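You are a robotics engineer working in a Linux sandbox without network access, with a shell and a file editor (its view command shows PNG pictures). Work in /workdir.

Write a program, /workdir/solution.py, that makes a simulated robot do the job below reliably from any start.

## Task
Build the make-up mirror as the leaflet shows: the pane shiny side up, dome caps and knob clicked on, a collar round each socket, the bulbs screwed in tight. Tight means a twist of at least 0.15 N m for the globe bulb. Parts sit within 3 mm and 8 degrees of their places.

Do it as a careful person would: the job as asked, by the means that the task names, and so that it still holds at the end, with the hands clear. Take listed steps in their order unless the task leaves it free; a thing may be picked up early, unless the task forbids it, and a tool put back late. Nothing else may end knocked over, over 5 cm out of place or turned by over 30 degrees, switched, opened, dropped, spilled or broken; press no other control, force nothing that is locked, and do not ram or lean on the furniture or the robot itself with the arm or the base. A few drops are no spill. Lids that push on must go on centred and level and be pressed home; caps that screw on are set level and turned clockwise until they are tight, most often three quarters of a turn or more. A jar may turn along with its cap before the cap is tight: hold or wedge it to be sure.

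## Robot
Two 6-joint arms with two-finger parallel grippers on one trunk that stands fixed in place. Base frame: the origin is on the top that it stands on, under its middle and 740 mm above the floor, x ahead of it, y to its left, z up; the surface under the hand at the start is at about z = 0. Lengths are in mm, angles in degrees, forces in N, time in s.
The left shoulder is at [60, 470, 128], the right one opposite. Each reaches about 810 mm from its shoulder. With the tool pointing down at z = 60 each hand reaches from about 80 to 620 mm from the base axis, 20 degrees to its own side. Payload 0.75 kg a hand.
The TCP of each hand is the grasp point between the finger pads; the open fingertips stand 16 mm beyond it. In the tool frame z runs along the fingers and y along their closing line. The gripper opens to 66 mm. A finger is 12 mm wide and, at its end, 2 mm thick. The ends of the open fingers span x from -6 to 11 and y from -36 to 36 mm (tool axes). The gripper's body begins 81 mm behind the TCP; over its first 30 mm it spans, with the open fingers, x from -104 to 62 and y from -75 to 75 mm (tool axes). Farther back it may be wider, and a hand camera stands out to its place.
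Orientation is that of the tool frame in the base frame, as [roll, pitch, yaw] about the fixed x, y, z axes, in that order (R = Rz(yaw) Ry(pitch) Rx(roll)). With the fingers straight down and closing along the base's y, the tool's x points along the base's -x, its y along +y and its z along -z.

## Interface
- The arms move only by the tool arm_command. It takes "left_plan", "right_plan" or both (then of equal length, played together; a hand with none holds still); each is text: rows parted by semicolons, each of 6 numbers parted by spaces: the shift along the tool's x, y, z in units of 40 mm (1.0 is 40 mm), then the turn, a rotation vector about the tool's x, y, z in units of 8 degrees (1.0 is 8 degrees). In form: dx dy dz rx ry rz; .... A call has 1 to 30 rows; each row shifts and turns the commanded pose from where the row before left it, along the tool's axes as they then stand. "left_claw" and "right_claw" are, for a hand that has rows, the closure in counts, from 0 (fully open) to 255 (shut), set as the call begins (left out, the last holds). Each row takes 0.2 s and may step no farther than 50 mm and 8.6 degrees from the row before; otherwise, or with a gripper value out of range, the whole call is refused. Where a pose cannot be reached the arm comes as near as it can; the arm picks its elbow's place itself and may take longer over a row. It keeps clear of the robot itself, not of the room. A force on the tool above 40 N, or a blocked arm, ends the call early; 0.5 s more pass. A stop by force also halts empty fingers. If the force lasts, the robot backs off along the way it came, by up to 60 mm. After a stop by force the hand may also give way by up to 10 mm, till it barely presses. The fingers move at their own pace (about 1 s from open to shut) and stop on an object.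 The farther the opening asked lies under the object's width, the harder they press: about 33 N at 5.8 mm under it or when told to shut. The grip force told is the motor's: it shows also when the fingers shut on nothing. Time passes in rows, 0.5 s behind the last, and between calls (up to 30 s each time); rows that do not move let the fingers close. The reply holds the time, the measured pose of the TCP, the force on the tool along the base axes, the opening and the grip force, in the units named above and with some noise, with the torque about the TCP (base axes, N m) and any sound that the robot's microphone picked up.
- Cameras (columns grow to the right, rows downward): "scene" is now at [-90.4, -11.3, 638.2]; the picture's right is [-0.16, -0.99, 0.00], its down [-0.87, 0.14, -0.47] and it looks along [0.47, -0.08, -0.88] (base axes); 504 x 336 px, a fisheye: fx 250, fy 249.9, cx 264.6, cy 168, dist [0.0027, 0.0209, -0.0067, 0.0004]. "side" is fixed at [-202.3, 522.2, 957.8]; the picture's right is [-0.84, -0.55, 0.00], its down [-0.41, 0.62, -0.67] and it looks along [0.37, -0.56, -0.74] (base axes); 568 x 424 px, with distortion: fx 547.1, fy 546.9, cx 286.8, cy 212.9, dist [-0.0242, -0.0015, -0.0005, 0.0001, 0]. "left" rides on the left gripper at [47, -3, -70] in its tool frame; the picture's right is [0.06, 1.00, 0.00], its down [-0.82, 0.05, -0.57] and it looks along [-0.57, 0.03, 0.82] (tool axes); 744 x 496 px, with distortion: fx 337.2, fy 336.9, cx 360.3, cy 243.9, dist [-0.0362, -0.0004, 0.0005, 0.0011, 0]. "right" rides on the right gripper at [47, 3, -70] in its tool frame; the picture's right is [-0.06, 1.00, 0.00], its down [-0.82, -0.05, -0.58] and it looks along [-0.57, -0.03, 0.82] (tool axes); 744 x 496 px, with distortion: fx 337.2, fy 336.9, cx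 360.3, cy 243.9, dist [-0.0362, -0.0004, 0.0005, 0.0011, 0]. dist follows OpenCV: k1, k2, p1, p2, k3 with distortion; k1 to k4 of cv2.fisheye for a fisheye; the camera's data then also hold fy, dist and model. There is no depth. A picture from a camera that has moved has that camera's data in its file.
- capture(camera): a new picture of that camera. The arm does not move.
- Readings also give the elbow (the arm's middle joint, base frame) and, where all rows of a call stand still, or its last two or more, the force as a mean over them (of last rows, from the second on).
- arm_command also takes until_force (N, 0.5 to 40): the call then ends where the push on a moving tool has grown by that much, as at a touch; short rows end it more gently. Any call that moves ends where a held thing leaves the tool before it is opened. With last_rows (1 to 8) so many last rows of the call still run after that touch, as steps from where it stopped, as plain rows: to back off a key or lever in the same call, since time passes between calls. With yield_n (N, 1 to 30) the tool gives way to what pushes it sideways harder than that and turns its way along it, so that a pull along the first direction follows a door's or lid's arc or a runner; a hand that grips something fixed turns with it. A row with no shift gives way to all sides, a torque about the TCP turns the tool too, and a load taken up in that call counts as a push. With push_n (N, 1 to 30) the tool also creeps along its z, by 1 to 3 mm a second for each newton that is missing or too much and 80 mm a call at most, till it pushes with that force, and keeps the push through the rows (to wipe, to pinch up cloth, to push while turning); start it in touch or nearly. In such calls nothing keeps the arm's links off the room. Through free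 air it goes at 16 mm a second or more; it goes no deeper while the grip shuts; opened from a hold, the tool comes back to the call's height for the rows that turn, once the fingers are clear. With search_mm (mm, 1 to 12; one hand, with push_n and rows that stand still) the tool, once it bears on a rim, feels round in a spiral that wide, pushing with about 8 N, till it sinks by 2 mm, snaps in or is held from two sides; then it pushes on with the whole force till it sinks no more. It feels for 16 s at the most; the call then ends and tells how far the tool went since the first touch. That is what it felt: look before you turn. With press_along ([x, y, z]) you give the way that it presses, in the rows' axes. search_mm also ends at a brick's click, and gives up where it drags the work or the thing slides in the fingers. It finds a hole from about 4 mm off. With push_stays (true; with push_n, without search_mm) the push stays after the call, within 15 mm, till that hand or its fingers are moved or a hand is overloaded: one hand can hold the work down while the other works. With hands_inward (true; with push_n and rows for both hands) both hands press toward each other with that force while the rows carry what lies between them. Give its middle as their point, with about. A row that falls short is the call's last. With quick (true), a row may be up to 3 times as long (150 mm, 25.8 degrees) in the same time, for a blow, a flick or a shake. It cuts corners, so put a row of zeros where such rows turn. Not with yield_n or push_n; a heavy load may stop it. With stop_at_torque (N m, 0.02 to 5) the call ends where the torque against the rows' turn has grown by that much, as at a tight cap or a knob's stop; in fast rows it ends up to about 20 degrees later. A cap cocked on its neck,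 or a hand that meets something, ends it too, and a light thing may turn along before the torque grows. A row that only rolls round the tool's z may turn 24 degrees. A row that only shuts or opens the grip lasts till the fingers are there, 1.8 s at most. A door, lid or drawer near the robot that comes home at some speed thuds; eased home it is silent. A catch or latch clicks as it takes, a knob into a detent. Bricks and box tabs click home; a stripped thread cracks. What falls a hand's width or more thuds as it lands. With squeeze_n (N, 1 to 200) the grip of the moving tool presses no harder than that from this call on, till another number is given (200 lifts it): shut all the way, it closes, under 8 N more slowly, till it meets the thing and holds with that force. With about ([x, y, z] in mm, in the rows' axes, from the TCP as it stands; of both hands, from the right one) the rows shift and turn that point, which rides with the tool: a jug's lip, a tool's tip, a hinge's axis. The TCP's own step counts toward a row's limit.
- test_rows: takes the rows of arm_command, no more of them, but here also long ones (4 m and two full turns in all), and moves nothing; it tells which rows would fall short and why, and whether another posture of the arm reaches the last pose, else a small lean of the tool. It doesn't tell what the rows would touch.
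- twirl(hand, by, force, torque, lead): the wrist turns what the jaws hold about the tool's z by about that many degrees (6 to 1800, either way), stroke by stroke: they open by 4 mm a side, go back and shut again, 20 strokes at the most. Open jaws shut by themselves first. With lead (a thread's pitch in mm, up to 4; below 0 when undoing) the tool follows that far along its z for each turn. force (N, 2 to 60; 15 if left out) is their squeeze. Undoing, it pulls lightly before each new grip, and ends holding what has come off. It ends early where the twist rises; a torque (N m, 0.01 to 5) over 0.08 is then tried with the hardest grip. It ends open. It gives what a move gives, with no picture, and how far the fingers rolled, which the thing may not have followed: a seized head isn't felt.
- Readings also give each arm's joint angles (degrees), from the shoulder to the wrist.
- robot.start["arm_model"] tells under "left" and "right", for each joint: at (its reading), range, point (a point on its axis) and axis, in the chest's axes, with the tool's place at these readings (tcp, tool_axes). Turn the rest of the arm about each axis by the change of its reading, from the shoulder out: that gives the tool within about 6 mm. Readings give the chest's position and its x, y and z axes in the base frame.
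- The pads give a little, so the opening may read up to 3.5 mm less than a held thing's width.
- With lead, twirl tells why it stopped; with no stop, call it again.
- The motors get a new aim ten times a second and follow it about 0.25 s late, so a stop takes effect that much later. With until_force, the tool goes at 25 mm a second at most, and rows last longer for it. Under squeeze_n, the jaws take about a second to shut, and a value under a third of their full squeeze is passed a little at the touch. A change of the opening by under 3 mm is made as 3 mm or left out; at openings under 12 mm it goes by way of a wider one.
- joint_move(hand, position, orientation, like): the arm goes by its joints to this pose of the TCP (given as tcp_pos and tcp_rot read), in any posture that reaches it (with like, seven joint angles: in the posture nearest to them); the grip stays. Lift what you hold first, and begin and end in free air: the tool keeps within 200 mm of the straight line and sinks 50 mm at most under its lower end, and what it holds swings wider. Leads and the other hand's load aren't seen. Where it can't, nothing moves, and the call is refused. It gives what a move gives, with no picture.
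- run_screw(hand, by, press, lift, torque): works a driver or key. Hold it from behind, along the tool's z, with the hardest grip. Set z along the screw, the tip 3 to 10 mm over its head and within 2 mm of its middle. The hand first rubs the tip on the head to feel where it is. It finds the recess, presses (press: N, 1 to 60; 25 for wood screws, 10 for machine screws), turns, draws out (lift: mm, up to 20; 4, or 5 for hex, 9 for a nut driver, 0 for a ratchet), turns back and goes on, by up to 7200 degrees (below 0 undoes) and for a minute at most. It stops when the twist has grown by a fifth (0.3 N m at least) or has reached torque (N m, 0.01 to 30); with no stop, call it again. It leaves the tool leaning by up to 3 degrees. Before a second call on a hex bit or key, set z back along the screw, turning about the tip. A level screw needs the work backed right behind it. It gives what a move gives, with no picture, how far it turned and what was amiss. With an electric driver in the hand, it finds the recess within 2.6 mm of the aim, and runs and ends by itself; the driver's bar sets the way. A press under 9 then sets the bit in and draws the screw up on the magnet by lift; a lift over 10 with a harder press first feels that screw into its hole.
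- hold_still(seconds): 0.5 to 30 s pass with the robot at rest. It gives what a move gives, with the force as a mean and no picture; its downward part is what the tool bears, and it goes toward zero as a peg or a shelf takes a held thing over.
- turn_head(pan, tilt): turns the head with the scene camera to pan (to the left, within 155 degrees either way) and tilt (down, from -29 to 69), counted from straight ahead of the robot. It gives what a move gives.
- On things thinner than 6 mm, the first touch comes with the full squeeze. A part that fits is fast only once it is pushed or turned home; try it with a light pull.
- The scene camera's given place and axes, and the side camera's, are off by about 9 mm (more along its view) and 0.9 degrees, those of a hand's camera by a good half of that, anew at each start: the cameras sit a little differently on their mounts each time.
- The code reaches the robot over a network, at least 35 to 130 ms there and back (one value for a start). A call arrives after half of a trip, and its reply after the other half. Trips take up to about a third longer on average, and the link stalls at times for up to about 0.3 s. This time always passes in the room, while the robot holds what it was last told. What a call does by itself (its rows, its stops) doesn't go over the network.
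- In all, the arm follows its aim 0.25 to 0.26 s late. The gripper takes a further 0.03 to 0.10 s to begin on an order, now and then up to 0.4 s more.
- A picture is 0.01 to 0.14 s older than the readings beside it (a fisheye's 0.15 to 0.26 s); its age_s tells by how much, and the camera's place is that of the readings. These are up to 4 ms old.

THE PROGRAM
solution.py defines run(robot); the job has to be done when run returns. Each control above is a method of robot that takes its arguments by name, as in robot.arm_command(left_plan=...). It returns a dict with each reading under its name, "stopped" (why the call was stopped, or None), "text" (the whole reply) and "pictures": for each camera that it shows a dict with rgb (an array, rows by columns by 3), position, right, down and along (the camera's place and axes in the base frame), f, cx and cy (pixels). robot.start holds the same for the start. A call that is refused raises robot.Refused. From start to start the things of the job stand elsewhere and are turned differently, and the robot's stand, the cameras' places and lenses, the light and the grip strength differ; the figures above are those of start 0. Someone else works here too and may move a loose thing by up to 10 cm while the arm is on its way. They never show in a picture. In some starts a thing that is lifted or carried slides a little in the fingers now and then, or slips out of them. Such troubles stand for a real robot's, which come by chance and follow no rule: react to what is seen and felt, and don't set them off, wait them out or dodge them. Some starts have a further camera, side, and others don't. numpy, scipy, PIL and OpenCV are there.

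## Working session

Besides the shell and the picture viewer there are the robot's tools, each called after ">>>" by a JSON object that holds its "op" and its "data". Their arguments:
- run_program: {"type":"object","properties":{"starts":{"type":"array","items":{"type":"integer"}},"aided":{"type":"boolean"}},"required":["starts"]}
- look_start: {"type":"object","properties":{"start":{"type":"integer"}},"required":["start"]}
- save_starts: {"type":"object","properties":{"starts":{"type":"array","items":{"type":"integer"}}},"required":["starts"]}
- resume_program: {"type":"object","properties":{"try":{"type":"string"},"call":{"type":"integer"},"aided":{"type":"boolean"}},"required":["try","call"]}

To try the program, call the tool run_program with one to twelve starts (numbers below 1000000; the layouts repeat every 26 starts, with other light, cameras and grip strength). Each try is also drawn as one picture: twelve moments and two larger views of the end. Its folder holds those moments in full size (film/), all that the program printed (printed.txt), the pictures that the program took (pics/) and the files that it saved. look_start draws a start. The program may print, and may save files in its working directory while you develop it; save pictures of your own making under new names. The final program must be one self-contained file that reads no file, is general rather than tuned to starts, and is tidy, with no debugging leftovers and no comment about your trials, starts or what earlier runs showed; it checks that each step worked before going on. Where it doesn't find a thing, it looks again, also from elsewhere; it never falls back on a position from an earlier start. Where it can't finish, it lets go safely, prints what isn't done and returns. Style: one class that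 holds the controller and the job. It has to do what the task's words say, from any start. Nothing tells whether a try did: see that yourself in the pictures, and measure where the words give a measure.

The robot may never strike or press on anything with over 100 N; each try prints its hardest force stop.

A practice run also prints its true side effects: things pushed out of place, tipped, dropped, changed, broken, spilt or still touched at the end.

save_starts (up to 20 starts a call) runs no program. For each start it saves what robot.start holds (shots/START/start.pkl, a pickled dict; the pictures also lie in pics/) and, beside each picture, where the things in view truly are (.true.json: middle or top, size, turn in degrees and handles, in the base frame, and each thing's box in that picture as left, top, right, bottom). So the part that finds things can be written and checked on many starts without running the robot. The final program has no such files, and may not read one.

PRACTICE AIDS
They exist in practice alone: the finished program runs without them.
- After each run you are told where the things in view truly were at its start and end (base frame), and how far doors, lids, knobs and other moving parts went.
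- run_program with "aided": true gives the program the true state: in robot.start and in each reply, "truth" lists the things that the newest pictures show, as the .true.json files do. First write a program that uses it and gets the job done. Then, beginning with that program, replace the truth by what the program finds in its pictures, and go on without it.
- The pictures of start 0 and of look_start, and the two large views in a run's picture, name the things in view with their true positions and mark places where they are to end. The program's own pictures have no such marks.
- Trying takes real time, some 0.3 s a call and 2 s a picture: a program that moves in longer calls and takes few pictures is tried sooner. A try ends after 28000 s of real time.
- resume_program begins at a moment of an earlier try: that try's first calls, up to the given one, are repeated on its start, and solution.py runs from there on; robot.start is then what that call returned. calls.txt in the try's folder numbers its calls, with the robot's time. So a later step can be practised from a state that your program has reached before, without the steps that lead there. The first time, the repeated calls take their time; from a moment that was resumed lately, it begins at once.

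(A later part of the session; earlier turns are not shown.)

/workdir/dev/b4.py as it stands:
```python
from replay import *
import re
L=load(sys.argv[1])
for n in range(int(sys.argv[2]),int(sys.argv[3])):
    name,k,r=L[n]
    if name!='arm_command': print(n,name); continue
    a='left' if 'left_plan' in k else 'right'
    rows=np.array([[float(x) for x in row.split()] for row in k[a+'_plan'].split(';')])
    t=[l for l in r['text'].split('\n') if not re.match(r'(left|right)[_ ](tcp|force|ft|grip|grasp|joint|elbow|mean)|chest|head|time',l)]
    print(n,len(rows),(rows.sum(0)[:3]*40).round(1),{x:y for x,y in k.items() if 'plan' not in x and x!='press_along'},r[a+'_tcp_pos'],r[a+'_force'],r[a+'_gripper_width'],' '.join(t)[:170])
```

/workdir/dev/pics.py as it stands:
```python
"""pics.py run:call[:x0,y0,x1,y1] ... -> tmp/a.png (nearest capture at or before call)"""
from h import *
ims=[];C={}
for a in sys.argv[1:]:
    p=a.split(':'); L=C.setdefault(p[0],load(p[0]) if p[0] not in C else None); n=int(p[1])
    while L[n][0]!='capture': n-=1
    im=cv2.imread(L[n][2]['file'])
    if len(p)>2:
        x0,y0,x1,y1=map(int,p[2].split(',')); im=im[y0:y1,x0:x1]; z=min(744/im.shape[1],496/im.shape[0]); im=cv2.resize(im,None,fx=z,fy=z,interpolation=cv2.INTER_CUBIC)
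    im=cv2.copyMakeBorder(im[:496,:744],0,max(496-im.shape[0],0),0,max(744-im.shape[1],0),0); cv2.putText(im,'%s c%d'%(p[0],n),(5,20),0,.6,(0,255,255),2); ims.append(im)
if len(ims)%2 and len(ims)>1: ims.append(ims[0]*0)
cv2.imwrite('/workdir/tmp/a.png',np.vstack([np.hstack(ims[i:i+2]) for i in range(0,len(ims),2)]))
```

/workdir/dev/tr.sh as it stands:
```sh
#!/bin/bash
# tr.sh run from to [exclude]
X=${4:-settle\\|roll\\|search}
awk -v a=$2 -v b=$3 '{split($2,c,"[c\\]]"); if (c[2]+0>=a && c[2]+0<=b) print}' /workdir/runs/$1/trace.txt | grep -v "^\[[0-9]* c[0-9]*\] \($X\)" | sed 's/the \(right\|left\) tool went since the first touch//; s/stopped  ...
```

>>> {"op": "run_program", "data": {"starts": [62,63,64,65,66,67,68,69,71,72,73,74]}}

```text
start 62: the program ran to its end; ended at 1478 s after 821 calls; force stops 0; side effects: none; picture: runs/022_start62/film.png
truly, at the start (base frame, mm): mirror frame middle [317.0, 181.0, 31.0], turned -90.0 degrees; mirror pane middle [467.0, 465.0, 33.0], turned -88.0 degrees; socket collar middle [311.0, -171.0, 8.0], turned -109.0 degrees; socket collar middle [138.0, -3.0, 8.0], turned -16.0 degrees; socket collar middle [175.0, -334.0, 8.0], turned -139.0 degrees; socket collar middle [291.0, -101.0, 8.0], turned 135.0 degrees; socket collar middle [500.0, -15.0, 8.0], turned 76.0 degrees; socket collar middle [141.0, -85.0, 8.0], turned 126.0 degrees; dome cap middle [98.0, 172.0, 8.0], turned -18.0 degrees; dome cap middle [504.0, 361.0, 8.0], turned -56.0 degrees; dome cap middle [461.0, 614.0, 8.0], turned 147.0 degrees; dome cap middle [382.0, 603.0, 8.0], turned 176.0 degrees; dimmer knob middle [141.0, 298.0, 9.0], turned 82.0 degrees; globe bulb middle [393.0, -96.0, 48.0], turned -90.0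 degrees; globe bulb middle [269.0, -255.0, 18.0], turned -158.0 degrees; globe bulb middle [691.0, -275.0, 18.0], turned -6.0 degrees
truly, at the end (base frame, mm): mirror frame middle [316.0, 182.0, 31.0], turned -90.0 degrees; mirror pane middle [335.0, 183.0, 51.0], turned -90.0 degrees; socket collar middle [237.0, 53.0, 40.0], turned -129.0 degrees; socket collar middle [236.0, 312.0, 40.0], turned -76.0 degrees; socket collar middle [397.0, 313.0, 40.0], turned 1.0 degrees; socket collar middle [317.0, 53.0, 40.0], turned 155.0 degrees; socket collar middle [317.0, 313.0, 40.0], turned 97.0 degrees; socket collar middle [397.0, 53.0, 40.0], turned -13.0 degrees; dome cap middle [264.0, 116.0, 61.0], turned -48.0 degrees; dome cap middle [405.0, 249.0, 61.0], turned -80.0 degrees; dome cap middle [406.0, 117.0, 61.0], turned 77.0 degrees; dome cap middle [263.0, 248.0, 61.0], turned 107.0 degrees; dimmer knob middle [218.0, 182.0, 44.0], turned 100.0 degrees; globe bulb middle [237.0, 52.0, 74.0], turned -96.0 degrees; globe bulb middle [317.0, 52.0, 74.0], turned -109.0 degrees; globe bulb middle [397.0, 53.0, 74.0], turned -75.0 degrees
[c149] the dome cap is no longer where it was
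[c602] the bulb does not enter its seat
[c821] The mirror is built.

start 63: the program ran to its end; ended at 1454 s after 751 calls; force stops 0; side effects: none; picture: runs/022_start63/film.png
truly, at the start (base frame, mm): mirror frame middle [298.0, 9.0, 31.0], turned -8.0 degrees; mirror pane middle [436.0, 373.0, 33.0], turned -99.0 degrees; socket collar middle [310.0, -219.0, 8.0], turned 19.0 degrees; socket collar middle [174.0, -345.0, 8.0], turned -22.0 degrees; socket collar middle [236.0, -288.0, 8.0], turned 22.0 degrees; socket collar middle [233.0, -197.0, 8.0], turned 40.0 degrees; socket collar middle [532.0, -347.0, 8.0], turned 160.0 degrees; socket collar middle [239.0, -459.0, 8.0], turned -90.0 degrees; dome cap middle [453.0, 191.0, 8.0], turned 17.0 degrees; dome cap middle [241.0, 195.0, 8.0], turned -152.0 degrees; dome cap middle [198.0, 253.0, 8.0], turned -32.0 degrees; dome cap middle [150.0, 325.0, 8.0], turned -105.0 degrees; dimmer knob middle [295.0, 455.0, 9.0], turned 22.0 degrees; globe bulb middle [431.0, -473.0, 18.0], turned -78.0 degrees; globe bulb middle [385.0, -267.0, 48.0], turned -91.0 degrees; globe bulb middle [554.0, -436.0, 18.0], turned 52.0 degrees
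truly, at the end (base frame, mm): mirror frame middle [298.0, 9.0, 31.0], turned -8.0 degrees; mirror pane middle [301.0, 27.0, 51.0], turned 172.0 degrees; socket collar middle [416.0, -88.0, 40.0], turned 19.0 degrees; socket collar middle [169.0, 28.0, 40.0], turned -132.0 degrees; socket collar middle [438.0, 70.0, 40.0], turned -142.0 degrees; socket collar middle [426.0, -10.0, 40.0], turned 42.0 degrees; socket collar middle [158.0, -51.0, 40.0], turned -179.0 degrees; socket collar middle [180.0, 107.0, 40.0], turned -159.0 degrees; dome cap middle [376.0, 87.0, 61.0], turned -2.0 degrees; dome cap middle [245.0, 106.0, 61.0], turned -163.0 degrees; dome cap middle [225.0, -34.0, 61.0], turned 57.0 degrees; dome cap middle [356.0, -53.0, 61.0], turned 98.0 degrees; dimmer knob middle [284.0, -88.0, 44.0], turned 81.0 degrees; globe bulb middle [438.0, 69.0, 74.0], turned -121.0 degrees; globe bulb middle [427.0, -10.0, 74.0], turned -63.0 degrees; globe bulb middle [181.0, 106.0, 74.0], turned -66.0 degrees
[c751] The mirror is built.

start 64: the program ran to its end; ended at 1539 s after 796 calls; force stops 0; side effects: none; picture: runs/022_start64/film.png
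truly, at the start (base frame, mm): mirror frame middle [337.0, 148.0, 31.0], turned -91.0 degrees; mirror pane middle [462.0, 492.0, 33.0], turned -93.0 degrees; socket collar middle [215.0, -182.0, 8.0], turned 159.0 degrees; socket collar middle [686.0, -235.0, 8.0], turned 117.0 degrees; socket collar middle [315.0, -168.0, 8.0], turned 105.0 degrees; socket collar middle [370.0, -350.0, 8.0], turned 3.0 degrees; socket collar middle [128.0, 33.0, 8.0], turned -120.0 degrees; socket collar middle [310.0, -110.0, 8.0], turned -101.0 degrees; dome cap middle [327.0, 466.0, 8.0], turned 37.0 degrees; dome cap middle [265.0, 477.0, 8.0], turned -94.0 degrees; dome cap middle [220.0, 539.0, 8.0], turned -11.0 degrees; dome cap middle [486.0, 359.0, 8.0], turned -60.0 degrees; dimmer knob middle [335.0, 398.0, 9.0], turned -31.0 degrees; globe bulb middle [393.0, -96.0, 48.0], turned -90.0 degrees; globe bulb middle [83.0, -268.0, 18.0], turned -167.0 degrees; globe bulb middle [266.0, -356.0, 18.0], turned 12.0 degrees
truly, at the end (base frame, mm): mirror frame middle [337.0, 148.0, 31.0], turned -91.0 degrees; mirror pane middle [355.0, 149.0, 51.0], turned -91.0 degrees; socket collar middle [259.0, 280.0, 40.0], turned 119.0 degrees; socket collar middle [339.0, 278.0, 40.0], turned -31.0 degrees; socket collar middle [416.0, 18.0, 40.0], turned 100.0 degrees; socket collar middle [256.0, 20.0, 40.0], turned 53.0 degrees; socket collar middle [418.0, 278.0, 40.0], turned -77.0 degrees; socket collar middle [336.0, 19.0, 40.0], turned -91.0 degrees; dome cap middle [285.0, 215.0, 61.0], turned -13.0 degrees; dome cap middle [283.0, 83.0, 61.0], turned -154.0 degrees; dome cap middle [425.0, 81.0, 61.0], turned -141.0 degrees; dome cap middle [427.0, 213.0, 61.0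], turned -79.0 degrees; dimmer knob middle [239.0, 149.0, 44.0], turned -91.0 degrees; globe bulb middle [416.0, 18.0, 74.0], turned -78.0 degrees; globe bulb middle [338.0, 278.0, 74.0], turned -52.0 degrees; globe bulb middle [418.0, 278.0, 74.0], turned -61.0 degrees
[c331] the collar does not enter its seat
[c357] the collar does not enter its seat
[c796] The mirror is built.

start 65: the program ran to its end; ended at 1544 s after 801 calls; force stops 0; side effects: none; picture: runs/022_start65/film.png
truly, at the start (base frame, mm): mirror frame middle [302.0, 98.0, 31.0], turned 83.0 degrees; mirror pane middle [336.0, 396.0, 33.0], turned -90.0 degrees; socket collar middle [70.0, -257.0, 8.0], turned -156.0 degrees; socket collar middle [107.0, -125.0, 8.0], turned -130.0 degrees; socket collar middle [260.0, -436.0, 8.0], turned -133.0 degrees; socket collar middle [74.0, -337.0, 8.0], turned 21.0 degrees; socket collar middle [276.0, -165.0, 8.0], turned 22.0 degrees; socket collar middle [117.0, -195.0, 8.0], turned -102.0 degrees; dome cap middle [194.0, 402.0, 8.0], turned -57.0 degrees; dome cap middle [123.0, 266.0, 8.0], turned -79.0 degrees; dome cap middle [73.0, 112.0, 8.0], turned -133.0 degrees; dome cap middle [223.0, 524.0, 8.0], turned 120.0 degrees; dimmer knob middle [22.0, 340.0, 9.0], turned -4.0 degrees; globe bulb middle [591.0, -227.0, 18.0], turned 20.0 degrees; globe bulb middle [193.0, -168.0, 18.0], turned 105.0 degrees; globe bulb middle [563.0, -371.0, 18.0], turned -47.0 degrees
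truly, at the end (base frame, mm): mirror frame middle [302.0, 98.0, 31.0], turned 82.0 degrees; mirror pane middle [284.0, 101.0, 51.0], turned -97.0 degrees; socket collar middle [399.0, 216.0, 40.0], turned -121.0 degrees; socket collar middle [319.0, 227.0, 40.0], turned -140.0 degrees; socket collar middle [364.0, -42.0, 40.0], turned -74.0 degrees; socket collar middle [240.0, 237.0, 40.0], turned -112.0 degrees; socket collar middle [284.0, -32.0, 40.0], turned 52.0 degrees; socket collar middle [205.0, -21.0, 40.0], turned -143.0 degrees; dome cap middle [205.0, 45.0, 61.0], turned -77.0 degrees; dome cap middle [222.0, 175.0, 61.0], turned -80.0 degrees; dome cap middle [345.0, 25.0, 61.0], turned -34.0 degrees; dome cap middle [363.0, 156.0, 61.0], turned 32.0 degrees; dimmer knob middle [399.0, 85.0, 44.0], turned 52.0 degrees; globe bulb middle [398.0, 216.0, 74.0], turned -116.0 degrees; globe bulb middle [240.0, 238.0, 74.0], turned -93.0 degrees; globe bulb middle [205.0, -20.0, 74.0], turned -95.0 degrees
[c100] the pane is not down on its standoffs
[c104] the pane is not down on its standoffs
[c125] the dome cap is no longer where it was
[c801] The mirror is built.

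start 66: the program ran to its end; ended at 1630 s after 891 calls; force stops 1, the hardest at 40 N; side effects: none; picture: runs/022_start66/film.png
truly, at the start (base frame, mm): mirror frame middle [375.0, 165.0, 31.0], turned 99.0 degrees; mirror pane middle [507.0, 475.0, 33.0], turned -82.0 degrees; socket collar middle [315.0, -112.0, 8.0], turned 137.0 degrees; socket collar middle [551.0, -113.0, 8.0], turned 166.0 degrees; socket collar middle [162.0, -256.0, 8.0], turned -99.0 degrees; socket collar middle [432.0, -353.0, 8.0], turned 45.0 degrees; socket collar middle [149.0, -179.0, 8.0], turned -122.0 degrees; socket collar middle [177.0, -22.0, 8.0], turned 163.0 degrees; dome cap middle [319.0, 665.0, 8.0], turned -173.0 degrees; dome cap middle [117.0, 252.0, 8.0], turned -29.0 degrees; dome cap middle [108.0, 95.0, 8.0], turned 158.0 degrees; dome cap middle [297.0, 430.0, 8.0], turned 155.0 degrees; dimmer knob middle [303.0, 577.0, 9.0], turned 173.0 degrees; globe bulb middle [606.0, -251.0, 18.0], turned -89.0 degrees; globe bulb middle [230.0, -140.0, 18.0], turned -76.0 degrees; globe bulb middle [310.0, -255.0, 18.0], turned -79.0 degrees
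truly, at the end (base frame, mm): mirror frame middle [375.0, 165.0, 31.0], turned 99.0 degrees; mirror pane middle [357.0, 163.0, 51.0], turned -81.0 degrees; socket collar middle [396.0, 37.0, 40.0], turned -2.0 degrees; socket collar middle [276.0, 281.0, 40.0], turned -70.0 degrees; socket collar middle [354.0, 294.0, 40.0], turned -17.0 degrees; socket collar middle [317.0, 25.0, 40.0], turned 96.0 degrees; socket collar middle [434.0, 306.0, 40.0], turned -147.0 degrees; socket collar middle [475.0, 49.0, 40.0], turned -117.0 degrees; dome cap middle [417.0, 239.0, 61.0], turned 116.0 degrees; dome cap middle [277.0, 216.0, 61.0], turned 106.0 degrees; dimmer knob middle [472.0, 181.0, 44.0], turned 154.0 degrees; globe bulb middle [433.0, 306.0, 74.0], turned -39.0 degrees; globe bulb middle [275.0, 281.0, 74.0], turned -51.0 degrees; globe bulb middle [475.0, 49.0, 74.0], turned 117.0 degrees; globe bulb middle [396.0, 37.0, 74.0], turned -63.0 degrees; globe bulb middle [317.0, 24.0, 74.0], turned -103.0 degrees
[c735] the right arm was stopped: stopped in row 6 (right hand): the force on the tool passed its
[c891] The mirror is built.

start 67: the program ran to its end; ended at 1345 s after 721 calls; force stops 0; side effects: none; picture: runs/022_start67/film.png
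truly, at the start (base frame, mm): mirror frame middle [292.0, 30.0, 31.0], turned 178.0 degrees; mirror pane middle [431.0, 407.0, 33.0], turned -67.0 degrees; socket collar middle [290.0, -316.0, 8.0], turned -72.0 degrees; socket collar middle [652.0, -247.0, 8.0], turned -86.0 degrees; socket collar middle [147.0, -327.0, 8.0], turned -170.0 degrees; socket collar middle [242.0, -180.0, 8.0], turned 169.0 degrees; socket collar middle [323.0, -169.0, 8.0], turned 111.0 degrees; socket collar middle [558.0, -324.0, 8.0], turned 119.0 degrees; dome cap middle [144.0, 358.0, 8.0], turned -100.0 degrees; dome cap middle [457.0, 225.0, 8.0], turned -50.0 degrees; dome cap middle [153.0, 277.0, 8.0], turned 2.0 degrees; dome cap middle [313.0, 236.0, 8.0], turned -167.0 degrees; dimmer knob middle [75.0, 149.0, 9.0], turned -95.0 degrees; globe bulb middle [138.0, -173.0, 18.0], turned 23.0 degrees; globe bulb middle [393.0, -270.0, 48.0], turned -90.0 degrees; globe bulb middle [288.0, -469.0, 18.0], turned -52.0 degrees
truly, at the end (base frame, mm): mirror frame middle [291.0, 30.0, 31.0], turned 178.0 degrees; mirror pane middle [290.0, 13.0, 51.0], turned 178.0 degrees; socket collar middle [421.0, 26.0, 40.0], turned -52.0 degrees; socket collar middle [424.0, 106.0, 40.0], turned -115.0 degrees; socket collar middle [164.0, 115.0, 40.0], turned 122.0 degrees; socket collar middle [159.0, -45.0, 40.0], turned 94.0 degrees; socket collar middle [418.0, -54.0, 40.0], turned 111.0 degrees; socket collar middle [161.0, 34.0, 40.0], turned 158.0 degrees; dome cap middle [354.0, -61.0, 61.0], turned 81.0 degrees; dome cap middle [359.0, 81.0, 61.0], turned -70.0 degrees; dome cap middle [222.0, -57.0, 61.0], turned 112.0 degrees; dome cap middle [227.0, 85.0, 61.0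], turned 174.0 degrees; dimmer knob middle [294.0, 128.0, 44.0], turned -45.0 degrees; globe bulb middle [418.0, -54.0, 74.0], turned -121.0 degrees; globe bulb middle [158.0, -45.0, 74.0], turned -31.0 degrees; globe bulb middle [164.0, 115.0, 74.0], turned -60.0 degrees
[c290] the right arm was stopped: stopped in row 6 (right hand): the held thing left the tool; th
[c721] The mirror is built.

start 68: the program ran to its end; ended at 1588 s after 842 calls; force stops 0; side effects: none; picture: runs/022_start68/film.png
truly, at the start (base frame, mm): mirror frame middle [380.0, 166.0, 31.0], turned -93.0 degrees; mirror pane middle [441.0, 489.0, 33.0], turned -85.0 degrees; socket collar middle [263.0, -78.0, 8.0], turned 168.0 degrees; socket collar middle [56.0, -244.0, 8.0], turned -129.0 degrees; socket collar middle [242.0, -337.0, 8.0], turned -179.0 degrees; socket collar middle [439.0, -315.0, 8.0], turned -40.0 degrees; socket collar middle [157.0, -36.0, 8.0], turned 124.0 degrees; socket collar middle [255.0, -224.0, 8.0], turned -82.0 degrees; dome cap middle [92.0, 221.0, 8.0], turned 82.0 degrees; dome cap middle [238.0, 397.0, 8.0], turned 79.0 degrees; dome cap middle [150.0, 570.0, 8.0], turned -179.0 degrees; dome cap middle [154.0, 200.0, 8.0], turned -145.0 degrees; dimmer knob middle [137.0, 312.0, 9.0], turned 133.0 degrees; globe bulb middle [349.0, -355.0, 18.0], turned -16.0 degrees; globe bulb middle [592.0, -97.0, 18.0], turned 90.0 degrees; globe bulb middle [321.0, -210.0, 18.0], turned -99.0 degrees
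truly, at the end (base frame, mm): mirror frame middle [376.0, 166.0, 31.0], turned -94.0 degrees; mirror pane middle [394.0, 166.0, 51.0], turned -94.0 degrees; socket collar middle [367.0, 36.0, 40.0], turned -162.0 degrees; socket collar middle [306.0, 301.0, 40.0], turned 22.0 degrees; socket collar middle [386.0, 295.0, 40.0], turned -59.0 degrees; socket collar middle [287.0, 41.0, 40.0], turned 59.0 degrees; socket collar middle [447.0, 32.0, 40.0], turned -36.0 degrees; socket collar middle [466.0, 290.0, 40.0], turned 28.0 degrees; dome cap middle [470.0, 226.0, 61.0], turned -148.0 degrees; dome cap middle [328.0, 235.0, 61.0], turned 59.0 degrees; dome cap middle [461.0, 94.0, 61.0], turned -92.0 degrees; dome cap middle [319.0, 104.0, 61.0], turned -106.0 degrees; dimmer knob middle [279.0, 172.0, 44.0], turned 151.0 degrees; globe bulb middle [305.0, 301.0, 74.0], turned -42.0 degrees; globe bulb middle [465.0, 290.0, 74.0], turned -40.0 degrees; globe bulb middle [288.0, 41.0, 74.0], turned -107.0 degrees
[c628] the place for the bulb is taken
[c842] The mirror is built.

start 69: the program ran to its end; ended at 1427 s after 782 calls; force stops 0; side effects: none; picture: runs/022_start69/film.png
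truly, at the start (base frame, mm): mirror frame middle [338.0, 16.0, 31.0], turned -90.0 degrees; mirror pane middle [383.0, 312.0, 33.0], turned -91.0 degrees; socket collar middle [429.0, -504.0, 8.0], turned -123.0 degrees; socket collar middle [238.0, -347.0, 8.0], turned -74.0 degrees; socket collar middle [201.0, -444.0, 8.0], turned 105.0 degrees; socket collar middle [156.0, -284.0, 8.0], turned -143.0 degrees; socket collar middle [126.0, -201.0, 8.0], turned 23.0 degrees; socket collar middle [264.0, -268.0, 8.0], turned 159.0 degrees; dome cap middle [131.0, 269.0, 8.0], turned 37.0 degrees; dome cap middle [259.0, 370.0, 8.0], turned 57.0 degrees; dome cap middle [126.0, 7.0, 8.0], turned -104.0 degrees; dome cap middle [159.0, 132.0, 8.0], turned 144.0 degrees; dimmer knob middle [187.0, 460.0, 9.0], turned 24.0 degrees; globe bulb middle [552.0, -346.0, 18.0], turned 163.0 degrees; globe bulb middle [393.0, -320.0, 48.0], turned -90.0 degrees; globe bulb middle [303.0, -497.0, 18.0], turned -50.0 degrees
truly, at the end (base frame, mm): mirror frame middle [338.0, 17.0, 31.0], turned -90.0 degrees; mirror pane middle [356.0, 18.0, 51.0], turned -90.0 degrees; socket collar middle [339.0, -112.0, 40.0], turned -63.0 degrees; socket collar middle [259.0, -113.0, 40.0], turned -44.0 degrees; socket collar middle [339.0, 147.0, 40.0], turned 5.0 degrees; socket collar middle [419.0, -113.0, 40.0], turned -153.0 degrees; socket collar middle [258.0, 147.0, 40.0], turned -106.0 degrees; socket collar middle [419.0, 146.0, 40.0], turned -91.0 degrees; dome cap middle [286.0, -49.0, 61.0], turned 155.0 degrees; dome cap middle [285.0, 83.0, 61.0], turned 27.0 degrees; dome cap middle [428.0, -49.0, 61.0], turned -3.0 degrees; dome cap middle [427.0, 83.0, 61.0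], turned -156.0 degrees; dimmer knob middle [240.0, 17.0, 44.0], turned 35.0 degrees; globe bulb middle [258.0, 147.0, 74.0], turned -84.0 degrees; globe bulb middle [259.0, -113.0, 74.0], turned -32.0 degrees; globe bulb middle [339.0, -113.0, 74.0], turned -116.0 degrees
[c782] The mirror is built.

start 71: the program ran to its end; ended at 1525 s after 792 calls; force stops 0; side effects: none; picture: runs/022_start71/film.png
truly, at the start (base frame, mm): mirror frame middle [334.0, 31.0, 31.0], turned -90.0 degrees; mirror pane middle [384.0, 397.0, 33.0], turned -85.0 degrees; socket collar middle [309.0, -259.0, 8.0], turned 16.0 degrees; socket collar middle [217.0, -187.0, 8.0], turned 95.0 degrees; socket collar middle [64.0, -333.0, 8.0], turned -175.0 degrees; socket collar middle [295.0, -198.0, 8.0], turned -84.0 degrees; socket collar middle [516.0, 51.0, 8.0], turned -13.0 degrees; socket collar middle [352.0, -470.0, 8.0], turned 57.0 degrees; dome cap middle [161.0, 355.0, 8.0], turned -166.0 degrees; dome cap middle [505.0, 187.0, 8.0], turned -37.0 degrees; dome cap middle [165.0, 163.0, 8.0], turned -81.0 degrees; dome cap middle [121.0, 220.0, 8.0], turned 170.0 degrees; dimmer knob middle [511.0, 265.0, 9.0], turned 106.0 degrees; globe bulb middle [311.0, -321.0, 18.0], turned 142.0 degrees; globe bulb middle [238.0, -449.0, 18.0], turned -10.0 degrees; globe bulb middle [78.0, -196.0, 18.0], turned -51.0 degrees
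truly, at the end (base frame, mm): mirror frame middle [334.0, 32.0, 31.0], turned -90.0 degrees; mirror pane middle [353.0, 33.0, 51.0], turned -90.0 degrees; socket collar middle [255.0, 163.0, 40.0], turned -95.0 degrees; socket collar middle [413.0, -99.0, 40.0], turned 85.0 degrees; socket collar middle [335.0, 163.0, 40.0], turned 25.0 degrees; socket collar middle [333.0, -98.0, 40.0], turned -84.0 degrees; socket collar middle [415.0, 162.0, 40.0], turned -20.0 degrees; socket collar middle [253.0, -98.0, 40.0], turned 116.0 degrees; dome cap middle [423.0, -34.0, 61.0], turned 13.0 degrees; dome cap middle [424.0, 98.0, 61.0], turned -46.0 degrees; dome cap middle [282.0, 98.0, 61.0], turned -73.0 degrees; dome cap middle [281.0, -34.0, 61.0], turned -121.0 degrees; dimmer knob middle [236.0, 33.0, 44.0], turned 86.0 degrees; globe bulb middle [254.0, -97.0, 74.0], turned -103.0 degrees; globe bulb middle [414.0, -98.0, 74.0], turned -71.0 degrees; globe bulb middle [415.0, 162.0, 74.0], turned -100.0 degrees
[c576] the right arm stays 3 mm off its goal
[c792] The mirror is built.

start 72: the program ran to its end; ended at 1461 s after 792 calls; force stops 0; side effects: none; picture: runs/022_start72/film.png
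truly, at the start (base frame, mm): mirror frame middle [345.0, 150.0, 31.0], turned -90.0 degrees; mirror pane middle [436.0, 493.0, 33.0], turned -96.0 degrees; socket collar middle [514.0, 61.0, 8.0], turned 60.0 degrees; socket collar middle [202.0, -156.0, 8.0], turned -92.0 degrees; socket collar middle [169.0, -342.0, 8.0], turned -61.0 degrees; socket collar middle [151.0, -53.0, 8.0], turned 103.0 degrees; socket collar middle [566.0, -146.0, 8.0], turned -165.0 degrees; socket collar middle [425.0, -333.0, 8.0], turned -163.0 degrees; dome cap middle [522.0, 309.0, 8.0], turned 35.0 degrees; dome cap middle [145.0, 139.0, 8.0], turned -78.0 degrees; dome cap middle [239.0, 391.0, 8.0], turned 141.0 degrees; dome cap middle [326.0, 644.0, 8.0], turned -155.0 degrees; dimmer knob middle [84.0, 331.0, 9.0], turned -153.0 degrees; globe bulb middle [85.0, -199.0, 18.0], turned 112.0 degrees; globe bulb middle [305.0, -316.0, 18.0], turned 110.0 degrees; globe bulb middle [319.0, -189.0, 18.0], turned 152.0 degrees
truly, at the end (base frame, mm): mirror frame middle [345.0, 151.0, 31.0], turned -90.0 degrees; mirror pane middle [363.0, 151.0, 51.0], turned -90.0 degrees; socket collar middle [424.0, 281.0, 40.0], turned 161.0 degrees; socket collar middle [345.0, 21.0, 40.0], turned -102.0 degrees; socket collar middle [344.0, 281.0, 40.0], turned -64.0 degrees; socket collar middle [265.0, 280.0, 40.0], turned 62.0 degrees; socket collar middle [425.0, 21.0, 40.0], turned -145.0 degrees; socket collar middle [265.0, 20.0, 40.0], turned -113.0 degrees; dome cap middle [434.0, 217.0, 61.0], turned 25.0 degrees; dome cap middle [434.0, 85.0, 61.0], turned -8.0 degrees; dome cap middle [292.0, 217.0, 61.0], turned 121.0 degrees; dome cap middle [292.0, 85.0, 61.0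], turned 115.0 degrees; dimmer knob middle [247.0, 151.0, 44.0], turned 37.0 degrees; globe bulb middle [425.0, 281.0, 74.0], turned -64.0 degrees; globe bulb middle [345.0, 281.0, 74.0], turned -37.0 degrees; globe bulb middle [425.0, 21.0, 74.0], turned 97.0 degrees
[c792] The mirror is built.

start 73: the program ran to its end; ended at 1474 s after 772 calls; force stops 0; side effects: none; picture: runs/022_start73/film.png
truly, at the start (base frame, mm): mirror frame middle [348.0, 102.0, 31.0], turned -89.0 degrees; mirror pane middle [317.0, 460.0, 33.0], turned -80.0 degrees; socket collar middle [128.0, -13.0, 8.0], turned 148.0 degrees; socket collar middle [237.0, -182.0, 8.0], turned 7.0 degrees; socket collar middle [104.0, -171.0, 8.0], turned -152.0 degrees; socket collar middle [311.0, -145.0, 8.0], turned 152.0 degrees; socket collar middle [571.0, -88.0, 8.0], turned 49.0 degrees; socket collar middle [185.0, -366.0, 8.0], turned 119.0 degrees; dome cap middle [115.0, 336.0, 8.0], turned -63.0 degrees; dome cap middle [278.0, 312.0, 8.0], turned -74.0 degrees; dome cap middle [98.0, 200.0, 8.0], turned 153.0 degrees; dome cap middle [160.0, 92.0, 8.0], turned 108.0 degrees; dimmer knob middle [389.0, 322.0, 9.0], turned 88.0 degrees; globe bulb middle [326.0, -211.0, 18.0], turned -23.0 degrees; globe bulb middle [278.0, -327.0, 18.0], turned -112.0 degrees; globe bulb middle [601.0, -222.0, 18.0], turned 160.0 degrees
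truly, at the end (base frame, mm): mirror frame middle [347.0, 102.0, 31.0], turned -89.0 degrees; mirror pane middle [365.0, 103.0, 51.0], turned -89.0 degrees; socket collar middle [265.0, 231.0, 40.0], turned 87.0 degrees; socket collar middle [269.0, -29.0, 40.0], turned 27.0 degrees; socket collar middle [428.0, -27.0, 40.0], turned 108.0 degrees; socket collar middle [349.0, -28.0, 40.0], turned 163.0 degrees; socket collar middle [346.0, 232.0, 40.0], turned 159.0 degrees; socket collar middle [426.0, 233.0, 40.0], turned 160.0 degrees; dome cap middle [437.0, 37.0, 61.0], turned 117.0 degrees; dome cap middle [435.0, 169.0, 61.0], turned 9.0 degrees; dome cap middle [295.0, 36.0, 61.0], turned 138.0 degrees; dimmer knob middle [249.0, 101.0, 44.0], turned -2.0 degrees; globe bulb middle [269.0, -29.0, 74.0], turned -111.0 degrees; globe bulb middle [429.0, -27.0, 74.0], turned -122.0 degrees; globe bulb middle [426.0, 233.0, 74.0], turned -81.0 degrees; globe bulb middle [346.0, 232.0, 74.0], turned -64.0 degrees
[c152] the left arm cannot reach its goal
[c772] The mirror is built.

start 74: the program ran to its end; ended at 1135 s after 644 calls; force stops 2, the hardest at 57 N; side effects: vm bulb4 is still touched; picture: runs/022_start74/film.png
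truly, at the start (base frame, mm): mirror frame middle [345.0, 150.0, 31.0], turned -90.0 degrees; mirror pane middle [398.0, 498.0, 33.0], turned -98.0 degrees; socket collar middle [516.0, 146.0, 8.0], turned 102.0 degrees; socket collar middle [139.0, 62.0, 8.0], turned 45.0 degrees; socket collar middle [148.0, -227.0, 8.0], turned 127.0 degrees; socket collar middle [131.0, -39.0, 8.0], turned -47.0 degrees; socket collar middle [432.0, -372.0, 8.0], turned -42.0 degrees; socket collar middle [179.0, -324.0, 8.0], turned 174.0 degrees; dome cap middle [134.0, 201.0, 8.0], turned -83.0 degrees; dome cap middle [449.0, 362.0, 8.0], turned 15.0 degrees; dome cap middle [232.0, 430.0, 8.0], turned 137.0 degrees; dome cap middle [356.0, 375.0, 8.0], turned 77.0 degrees; dimmer knob middle [176.0, 242.0, 9.0], turned 66.0 degrees; globe bulb middle [324.0, -101.0, 18.0], turned -99.0 degrees; globe bulb middle [587.0, -135.0, 18.0], turned -18.0 degrees; globe bulb middle [260.0, -365.0, 18.0], turned -164.0 degrees
truly, at the end (base frame, mm): mirror frame middle [345.0, 150.0, 31.0], turned -90.0 degrees; mirror pane middle [363.0, 151.0, 51.0], turned -90.0 degrees; socket collar middle [346.0, 19.0, 40.0], turned 64.0 degrees; socket collar middle [345.0, 280.0, 40.0], turned 33.0 degrees; socket collar middle [426.0, 20.0, 40.0], turned -25.0 degrees; socket collar middle [425.0, 279.0, 40.0], turned -53.0 degrees; socket collar middle [266.0, 21.0, 40.0], turned -23.0 degrees; socket collar middle [266.0, 280.0, 40.0], turned -65.0 degrees; dome cap middle [292.0, 84.0, 61.0], turned -54.0 degrees; dome cap middle [434.0, 216.0, 61.0], turned -5.0 degrees; dome cap middle [434.0, 84.0, 61.0], turned 8.0 degrees; dome cap middle [292.0, 216.0, 61.0], turned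 47.0 degrees; dimmer knob middle [247.0, 150.0, 44.0], turned 65.0 degrees; globe bulb middle [425.0, 20.0, 74.0], turned -102.0 degrees; globe bulb middle [345.0, 20.0, 74.0], turned -85.0 degrees; globe bulb middle [265.0, 20.0, 74.0], turned -106.0 degrees
[c195] the left arm stays 3 mm off its goal
[c438] the right arm was stopped: stopped in row 3 (right hand): the force on the tool passed its
[c640] the right arm was stopped: stopped in row 3 (right hand): the force on the tool passed its
[c641] no place is found to lay the bulb down
[c642] no place is found to lay the bulb down
```

```bash
cd /workdir; cat dev/ins.py; cd dev; W=190 ./tr.sh 022_start74 612 650 'track|measure_fr'; python b4.py 022_start74 634 645
```

```text
import re,sys,glob
for f in sorted(glob.glob('/workdir/runs/%s_*/trace.txt'%sys.argv[1])):
    out={}; kind=None
    for l in open(f):
        m=re.search(r'\] plan (\w+)',l)
        if m: kind=m.group(1)
        m=re.search(r'\] press (3|4) +(\{.search_mm.: \d\})? *\[([^\]]*)\]',l)
        if m and kind:
            v=[float(x) for x in m.group(3).split()]
            out.setdefault(kind,[]).append(('.' if m.group(1)=='3' else 'S' if m.group(2) else 'p')+'%.0f'%v[2]+('*' if 'snap' in l else '')+('(%.0f)'%(v[0]**2+v[1]**2)**.5 if 2.9<(v[0]**2+v[1]**2)**.5<50 else ''))
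        elif '!!' in l and kind: out.setdefault(kind,[]).append('! ')
        elif '] insert' in l: out[kind].append(' ')
        elif '] click' in l: out[kind].append('C' if 'True' in l else 'x')
    for k,v in out.items():
        if k in sys.argv[2:]: print(f.split('/')[-2][-2:],k,''.join(v)[:260])
[c614] roll 160 None tz 0.04
[c616] roll -160 None tz 0.02
[c619] roll -43 12 (left hand): the torque grew by tz -0.29
[c624] tighten True -38.7 [0.22, 0.03, 0.31]
[c627] measure_frame [343.14 154.11 0.13] -89.88
[c627] measure_globe [-0.18 0.16 91.74] h 91.6
[c628] screw_in DONE
[c628] plan bulb right at [ 295. -204. 23.] lean 70 tilt 24 cost 9.9 relay [130. -60. 22.5]
[c632] settle [-0.29 0.68 0.22]
[c634] settle [-0.36 -0.27 0.24]
[c636] pick True w 43.2
[c638] track n 57 share 0.80 z 54.6 lean 36.6
[c638] measure_grip [ 0.67 -0.06 14.03] [-0.15 0.14 -0.98]
[c640] !! the right arm was stopped: 3 (right hand): the force on the tool passed its limit at 57 N (the readings are from after the stop); the commanded pose is now the measured one
[c641] !! no place is found to lay the bulb down
[c642] !! no place is found to lay the bulb down
[c643] !! no place is found to lay the bulb down
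[c644] !! no place is found to lay the bulb down
[c644] !! no place is found to lay the bulb down
[c644] !! no place is found to lay the bulb down
[c644] !! no place is found to lay the bulb down
[c644] !! no place is found to lay the bulb down
[c644] !! no place is found to lay the bulb down
[c644] !! no place is found to lay the bulb down
[c644] !! no place is found to lay the bulb down
[c644] !! no place is found to lay the bulb down
[c644] checkpoint abort
634 5 [-0.9 -1.  -0.4] {} [299.0, -215.2, 21.1] [-4.0, -2.6, -0.4] 65.1 stops so far: 1, the hardest at 40 N
635 1 [0. 0. 0.] {'squeeze_n': 200, 'right_claw': 255} [299.5, -215.0, 21.0] [-1.8, -1.5, 0.4] 43.2 stops so far: 1, the hardest at 40 N
636 6 [ 17.   1. -57.] {} [299.6, -215.0, 72.7] [-0.6, 0.5, -9.1] 43.2 stops so far: 1, the hardest at 40 N
637 8 [184.6  97.8  88.9] {} [139.9, -65.8, 56.5] [-4.3, -12.4, -0.8] 43.2 stops so far: 1, the hardest at 40 N
638 capture
639 15 [-21.9  -1.7  30.4] {} [142.5, -62.9, 36.0] [-5.5, -10.3, 22.3] 43.2 stops so far: 1, the hardest at 40 N
640 6 [-15.2  -2.8  14. ] {} [142.4, -62.4, 35.7] [-1.3, -0.8, -1.0] 43.2 stops so far: 2, the hardest at 57 N stopped in row 3 (right hand): the force on the tool passed its limit at 57 N (the readings are from after the stop); the commanded p
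641 5 [ 38.4  -4.7 -24.7] {} [141.1, -62.8, 72.7] [-0.2, -0.6, -7.8] 43.2 stops so far: 2, the hardest at 57 N
642 5 [ 33.3  -6.  -20.4] {} [142.0, -60.7, 110.9] [0.1, 0.1, -7.4] 43.2 stops so far: 2, the hardest at 57 N
643 5 [ 33.5  -5.7 -20.4] {} [142.5, -59.1, 151.2] [0.3, 0.7, -7.2] 43.2 stops so far: 2, the hardest at 57 N
644 5 [ 33.6  -5.7 -20.6] {} [143.4, -56.6, 189.5] [0.3, 1.6, -7.1] 43.2 stops so far: 2, the hardest at 57 N
```

```bash
cd /workdir/dev; python pics.py 022_start74:629 022_start74:638; cd ..; python dev/ins.py 022 dome knob collar bulb
```

```text
62 dome .61.61.62.55C .54*C ! .55C .54C 
62 knob .39p36C 
62 collar .43p31 .37p31 .32 .41p32 .38p32 .50.50.41p31 
62 bulb .100 .100 .100 .107.107.107S107(6)! .106.105p100 .106p100 .107.107.107S100 ! 
63 dome .55C .55C .54*C .58p56C 
63 knob .46(3).36C 
63 collar .50.36p32 .35 .50.38p31 .38p31 .38p31 .50.50.32 
63 bulb .105p100 .100 .100 .99 .100 .105p100 ! 
64 dome .55C .57C .55C .54C 
64 knob .37C 
64 collar .33 .36p31 .49(5).48.48(3)S30 .49.50.50S48p47! .50.49.50S50(5)! .37p32 .50.38p32 .40p32 
64 bulb .100 .100 .100 .105p100 .100 .105p100 ! 
65 dome .55C ! .55C .55C .61.55C 
65 knob .35C 
65 collar .49.49.32 .32 .50.33 .38p32 .49.38p32 .38p32 
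65 bulb .104p100 .100 .105p100 .106.99 .99 .106.106.100 ! 
66 dome .55C .55C .55C .61.54C 
66 knob .36C 
66 collar .37p32 .32 .32 .39p32 .39p32 .50.45p32 
66 bulb .100 .100 .100 .106.100 ! .107.107.105p100 .104p100 ! 
67 dome .55C .55C .55C .54C 
67 knob .36C 
67 collar .49.31 .34 .31 .50.33 ! .32 .43p31(3) 
67 bulb .99 .104p100 .99 .99 .100 .100 ! 
68 dome .55C .56C .54C .54C 
68 knob .38C 
68 collar .35 .34 .43p31(3) .41p32 .50.50.40p32 .40p32 
68 bulb .100 .100 .100 ! .108.106.107S100 .105p100 .105p100 ! 
69 dome .54*C .54C .54C .54C 
69 knob .35C 
69 collar .42p32 .40p32 .35p31 .50.42p35 .32 .42p32 
69 bulb .99 .105p100 .99 .105p100 .105.99 .104p100 ! 
71 dome .54*C .55C .55C .54C 
71 knob .44p35C 
71 collar .36 .50.39p32 .36p32 .34 .31 .36p36 
71 bulb .104p101 .103p100 .99 ! .107.106.100 .104p100 .100 ! 
72 dome .55C .55C .55C .54C 
72 knob .45.45.39p35C 
72 collar .50.35 .31 .31 .42p32 .42p35 .41p32 
72 bulb .100 .105p100 .102p101 .100 .104p100 .100 ! 
73 dome .55C .53*C ! .58p54*C .54C 
73 knob .41p36C 
73 collar .34 .37p31 .31 .39p32 .48.50.41p32 .40p32 
73 bulb .99 .99 .100 .100 .106.106p100 .100 ! 
74 dome .61.55C .55C .57p57C .61.61.62! .55C 
74 knob .43p36C 
74 collar .41p32 .39p32 .49.36p32 .49.49.49S42p42 .49.49.49S37p36 .50.42p31 
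74 bulb ! .102 .100 .107.105(3)p102(3) ! ! ! ! ! ! ! ! ! ! ! ! ! 
```

View /workdir/tmp/a.png

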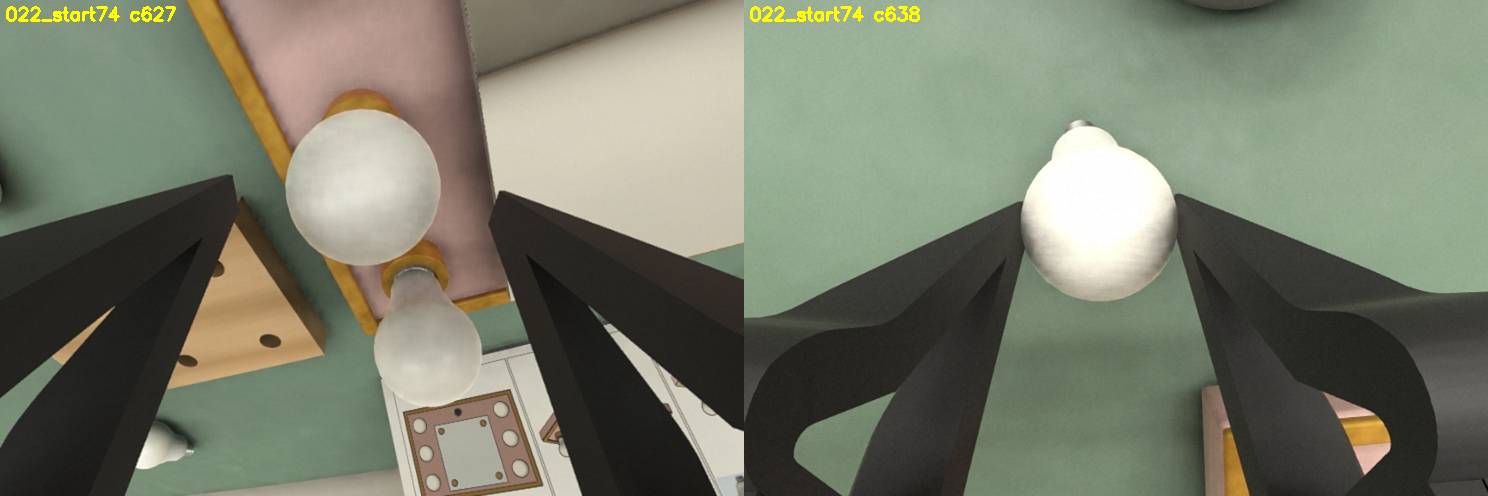

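```bash
cd /workdir/dev; W=150 ./tr.sh 022_start74 430 441 'track|measure_fr'; python b4.py 022_start74 436 440 | cut -c1-200; echo; W=150 ./tr.sh 022_start66 722 737 'track|measure_fr';  python b4.py 022_start66 732 737| cut -c1-200; echo;  W=220 ./tr.sh 022_start65 60 112 'track|measure_fr'; echo; W=150 ./tr.sh 022_start73 140 156 'track|measure_fr'; echo;  W=150 ./tr.sh 022_start71 555 578 'track|measure_fr'
```

```text
[c430] settle [ 1.1 -1. 0.44]
[c438] !! the right arm was stopped: 3 (right hand): the force on the tool passed its limit at 40 N (the readings are from after the stop); the comman
[c439] search bulb(295,-204,23|70) bulb(571,-124,23|71) bulb(467,-239,67|2) bulb(276,-356,23|71) bulb(580,-302,24|74) bulb(325,-81,23|70)
[c439] plan bulb right at [325. -81. 23.] lean 70 tilt 24 cost 7.0 
436 6 [-0.4 -0.3  4.1] {} [332.7, -71.8, 32.1] [-1.1, 5.5, 21.6] 64.2 
437 6 [-0.2 -0.   4.1] {} [333.0, -71.8, 32.0] [1.5, 9.4, 27.1] 64.2 
438 6 [-0.1  0.3  4. ] {} [332.5, -72.0, 32.1] [-7.1, -11.5, -2.0] 64.8 stops so far: 1, the hardest at 40 N stopped in row 3 (right hand): the force on the tool passed its limit at 40 N (the readings
439 5 [ 18.5  -6.3 -44.2] {} [331.4, -72.7, 67.5] [0.0, -0.3, -7.2] 64.8 stops so far: 1, the hardest at 40 N

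[c723] pick True w 43.3
[c725] track n 74 share 0.80 z 62.4 lean 67.8
[c725] measure_grip [2.85 0.02 6.95] [-0.51 -0. -0.86]
[c735] !! the right arm was stopped: 6 (right hand): the force on the tool passed its limit at 40 N (the readings are from after the stop); the comman
732 6 [-2.1 -1.3  2.7] {} [125.7, -54.3, 24.3] [-1.9, 0.2, 21.6] 43.3 
733 6 [-2.1 -1.2  2.7] {} [125.8, -54.3, 24.5] [-1.5, -4.1, 22.7] 43.3 
734 6 [-2.1 -1.3  2.9] {} [125.5, -53.8, 24.6] [-2.8, -1.6, 30.3] 43.3 
735 6 [-2.4 -1.8  2.9] {} [125.1, -53.6, 24.5] [-2.2, -2.6, 0.1] 43.3 stops so far: 1, the hardest at 40 N stopped in row 6 (right hand): the force on the tool passed its limit at 40 N (the readings a
736 5 [ 29.4  -0.6 -35.4] {} [125.6, -52.7, 61.1] [0.3, 1.8, -7.7] 43.3 stops so far: 1, the hardest at 40 N

[c64] prepare bulb(490,-198,22|67) bulb(241,-345,23|72) bulb(204,-185,23|71) bulb(557,-363,22|68) bulb(582,-237,22|71) bulb(423,-297,66) bulb(472,-308,23|74) coll(283,-168,-1) coll(113,-125,-0) coll(265,-438,-1) coll(79,
[c64] checkpoint step1
[c66] find_pane [345.29 394.19 30.32] 90.1
[c66] pane_plan side 180 t -0 slew 0 flip -1 turn 0 tilt 16 c 14.0
[c69] settle [0.54 1.38 0.42]
[c71] settle [ 0.36 -0.72 -0.54]
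[c72] take_pane w 4.8
[c75] measure_frame [310.18 95.9 0.04] 82.17
[c75] measure_pane grip change [ 4.26 3.27 -1.28 0.03 0.02 -0.09] far holes [-4.22 6.29 73.3 -4.15 6.76 74.32] F None
[c77] settle [-0.07 -0.42 0.07]
[c78] measure_frame [310.06 95.77 -0.09] 82.08
[c78] measure_pane grip change [ 4.18 3.74 -0.95 0.03 0.03 -0.06] far holes [-0.3 -0.35 71.91 -0.32 -0.52 72.84] F None
[c79] settle [ 0.04 -0.46 0.41]
[c80] measure_frame [310.49 96.17 0.17] 82.16
[c80] measure_pane grip change [ 4.23 3.29 -0.91 0. 0.16 -0.15] far holes [-0.17 -1.29 66.16 -0.05 -0.46 65.07] F None
[c82] settle [ 0.44 -0.21 0.03]
[c83] measure_frame [310.49 96.77 0.29] 82.15
[c83] measure_pane grip change [ 4.11 3.25 -1.02 -0.02 0.28 -0.27] far holes [ 0.3 -0.99 65.43 0.32 -0.83 64.61] F None
[c84] settle [-0.22 -0.04 -0.73]
[c85] measure_frame [310.48 96.77 0.19] 82.15
[c85] measure_pane grip change [ 3.76 3.91 -0.12 -0.06 0.39 -0.26] far holes [-0.92 -0.55 64.74 -0.92 -0.6 65.58] F None
[c86] settle [ 0.13 -0.35 0.35]
[c90] measure_frame [310.34 96.4 -0.13] 82.12
[c90] measure_pane grip change [ 3.71 4.09 1.11 -0.07 0.38 -0.43] far holes [ 0. -0.58 54.29 0.06 -0.19 54.95] F None
[c100] measure_frame [310.22 96.5 -0.13] 81.99
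[c100] !! the pane is not down on its standoffs
[c102] search bulb(490,-198,22|67) bulb(241,-345,23|72) bulb(204,-185,23|71) bulb(557,-363,22|68) bulb(582,-237,22|71) bulb(423,-297,66) bulb(472,-308,23|74) coll(283,-168,-1) coll(113,-125,-0) coll(265,-438,-1) coll(79,
[c104] measure_frame [309.96 96.55 0.13] 82.04
[c104] !! the pane is not down on its standoffs
[c104] search bulb(490,-198,22|67) bulb(241,-345,23|72) bulb(204,-185,23|71) bulb(557,-363,22|68) bulb(582,-237,22|71) bulb(423,-297,66) bulb(472,-308,23|74) coll(283,-168,-1) coll(113,-125,-0) coll(265,-438,-1) coll(79,
[c106] measure_frame [310.21 96.54 -0.06] 82.21
[c106] inspect_pane DONE
[c106] checkpoint step2
[c106] plan dome cap left at [131. 265. -0.] lean 0 tilt 8 cost 1.8 
[c109] settle [-0.46 0.68 -1.51]
[c110] settle [0.47 0.45 1.25]
[c112] pick True w 16.8

[c140] click True [ 0.08 -0.21 53.38]
[c142] insert DONE seat 2
[c142] plan dome cap left at [ 85. 184. 1.] lean 0 tilt 16 cost 2.8 
[c145] settle [0.44 0.12 0.92]
[c148] settle [ 0.79 -0.01 -0.37]
[c150] pick True w 16.5
[c152] track n 25 share 0.66 z 92.2 lean 65.0
[c152] measure_grip [ 0.58 0.17 15.97] [ 0.75 -0. -0.67]
[c152] measure_frame [336.33 88.55 0.28] -88.64
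[c152] !! the left arm cannot reach its goal
[c155] track n 36 share 0.92 z 50.4 lean 91.4
[c155] measure_grip [ 0.95 -0.03 15.32] [ 0.76 -0. -0.65]
[c156] settle [ 1.01 -0.92 0.16]

[c555] plan bulb right at [ 253. -240. 23.] lean 70 tilt 24 cost 3.0 
[c558] settle [-0.35 0.31 1.41]
[c559] settle [ 0.92 -0.03 -0.21]
[c561] pick True w 43.3
[c563] track n 86 share 0.81 z 129.0 lean 0.9
[c563] measure_grip [4.05 0.06 6.39] [-0.72 0. -0.7 ]
[c563] measure_frame [335.24 30.93 0.2 ] -91.26
[c576] !! the right arm stays 3 mm off its goal
```

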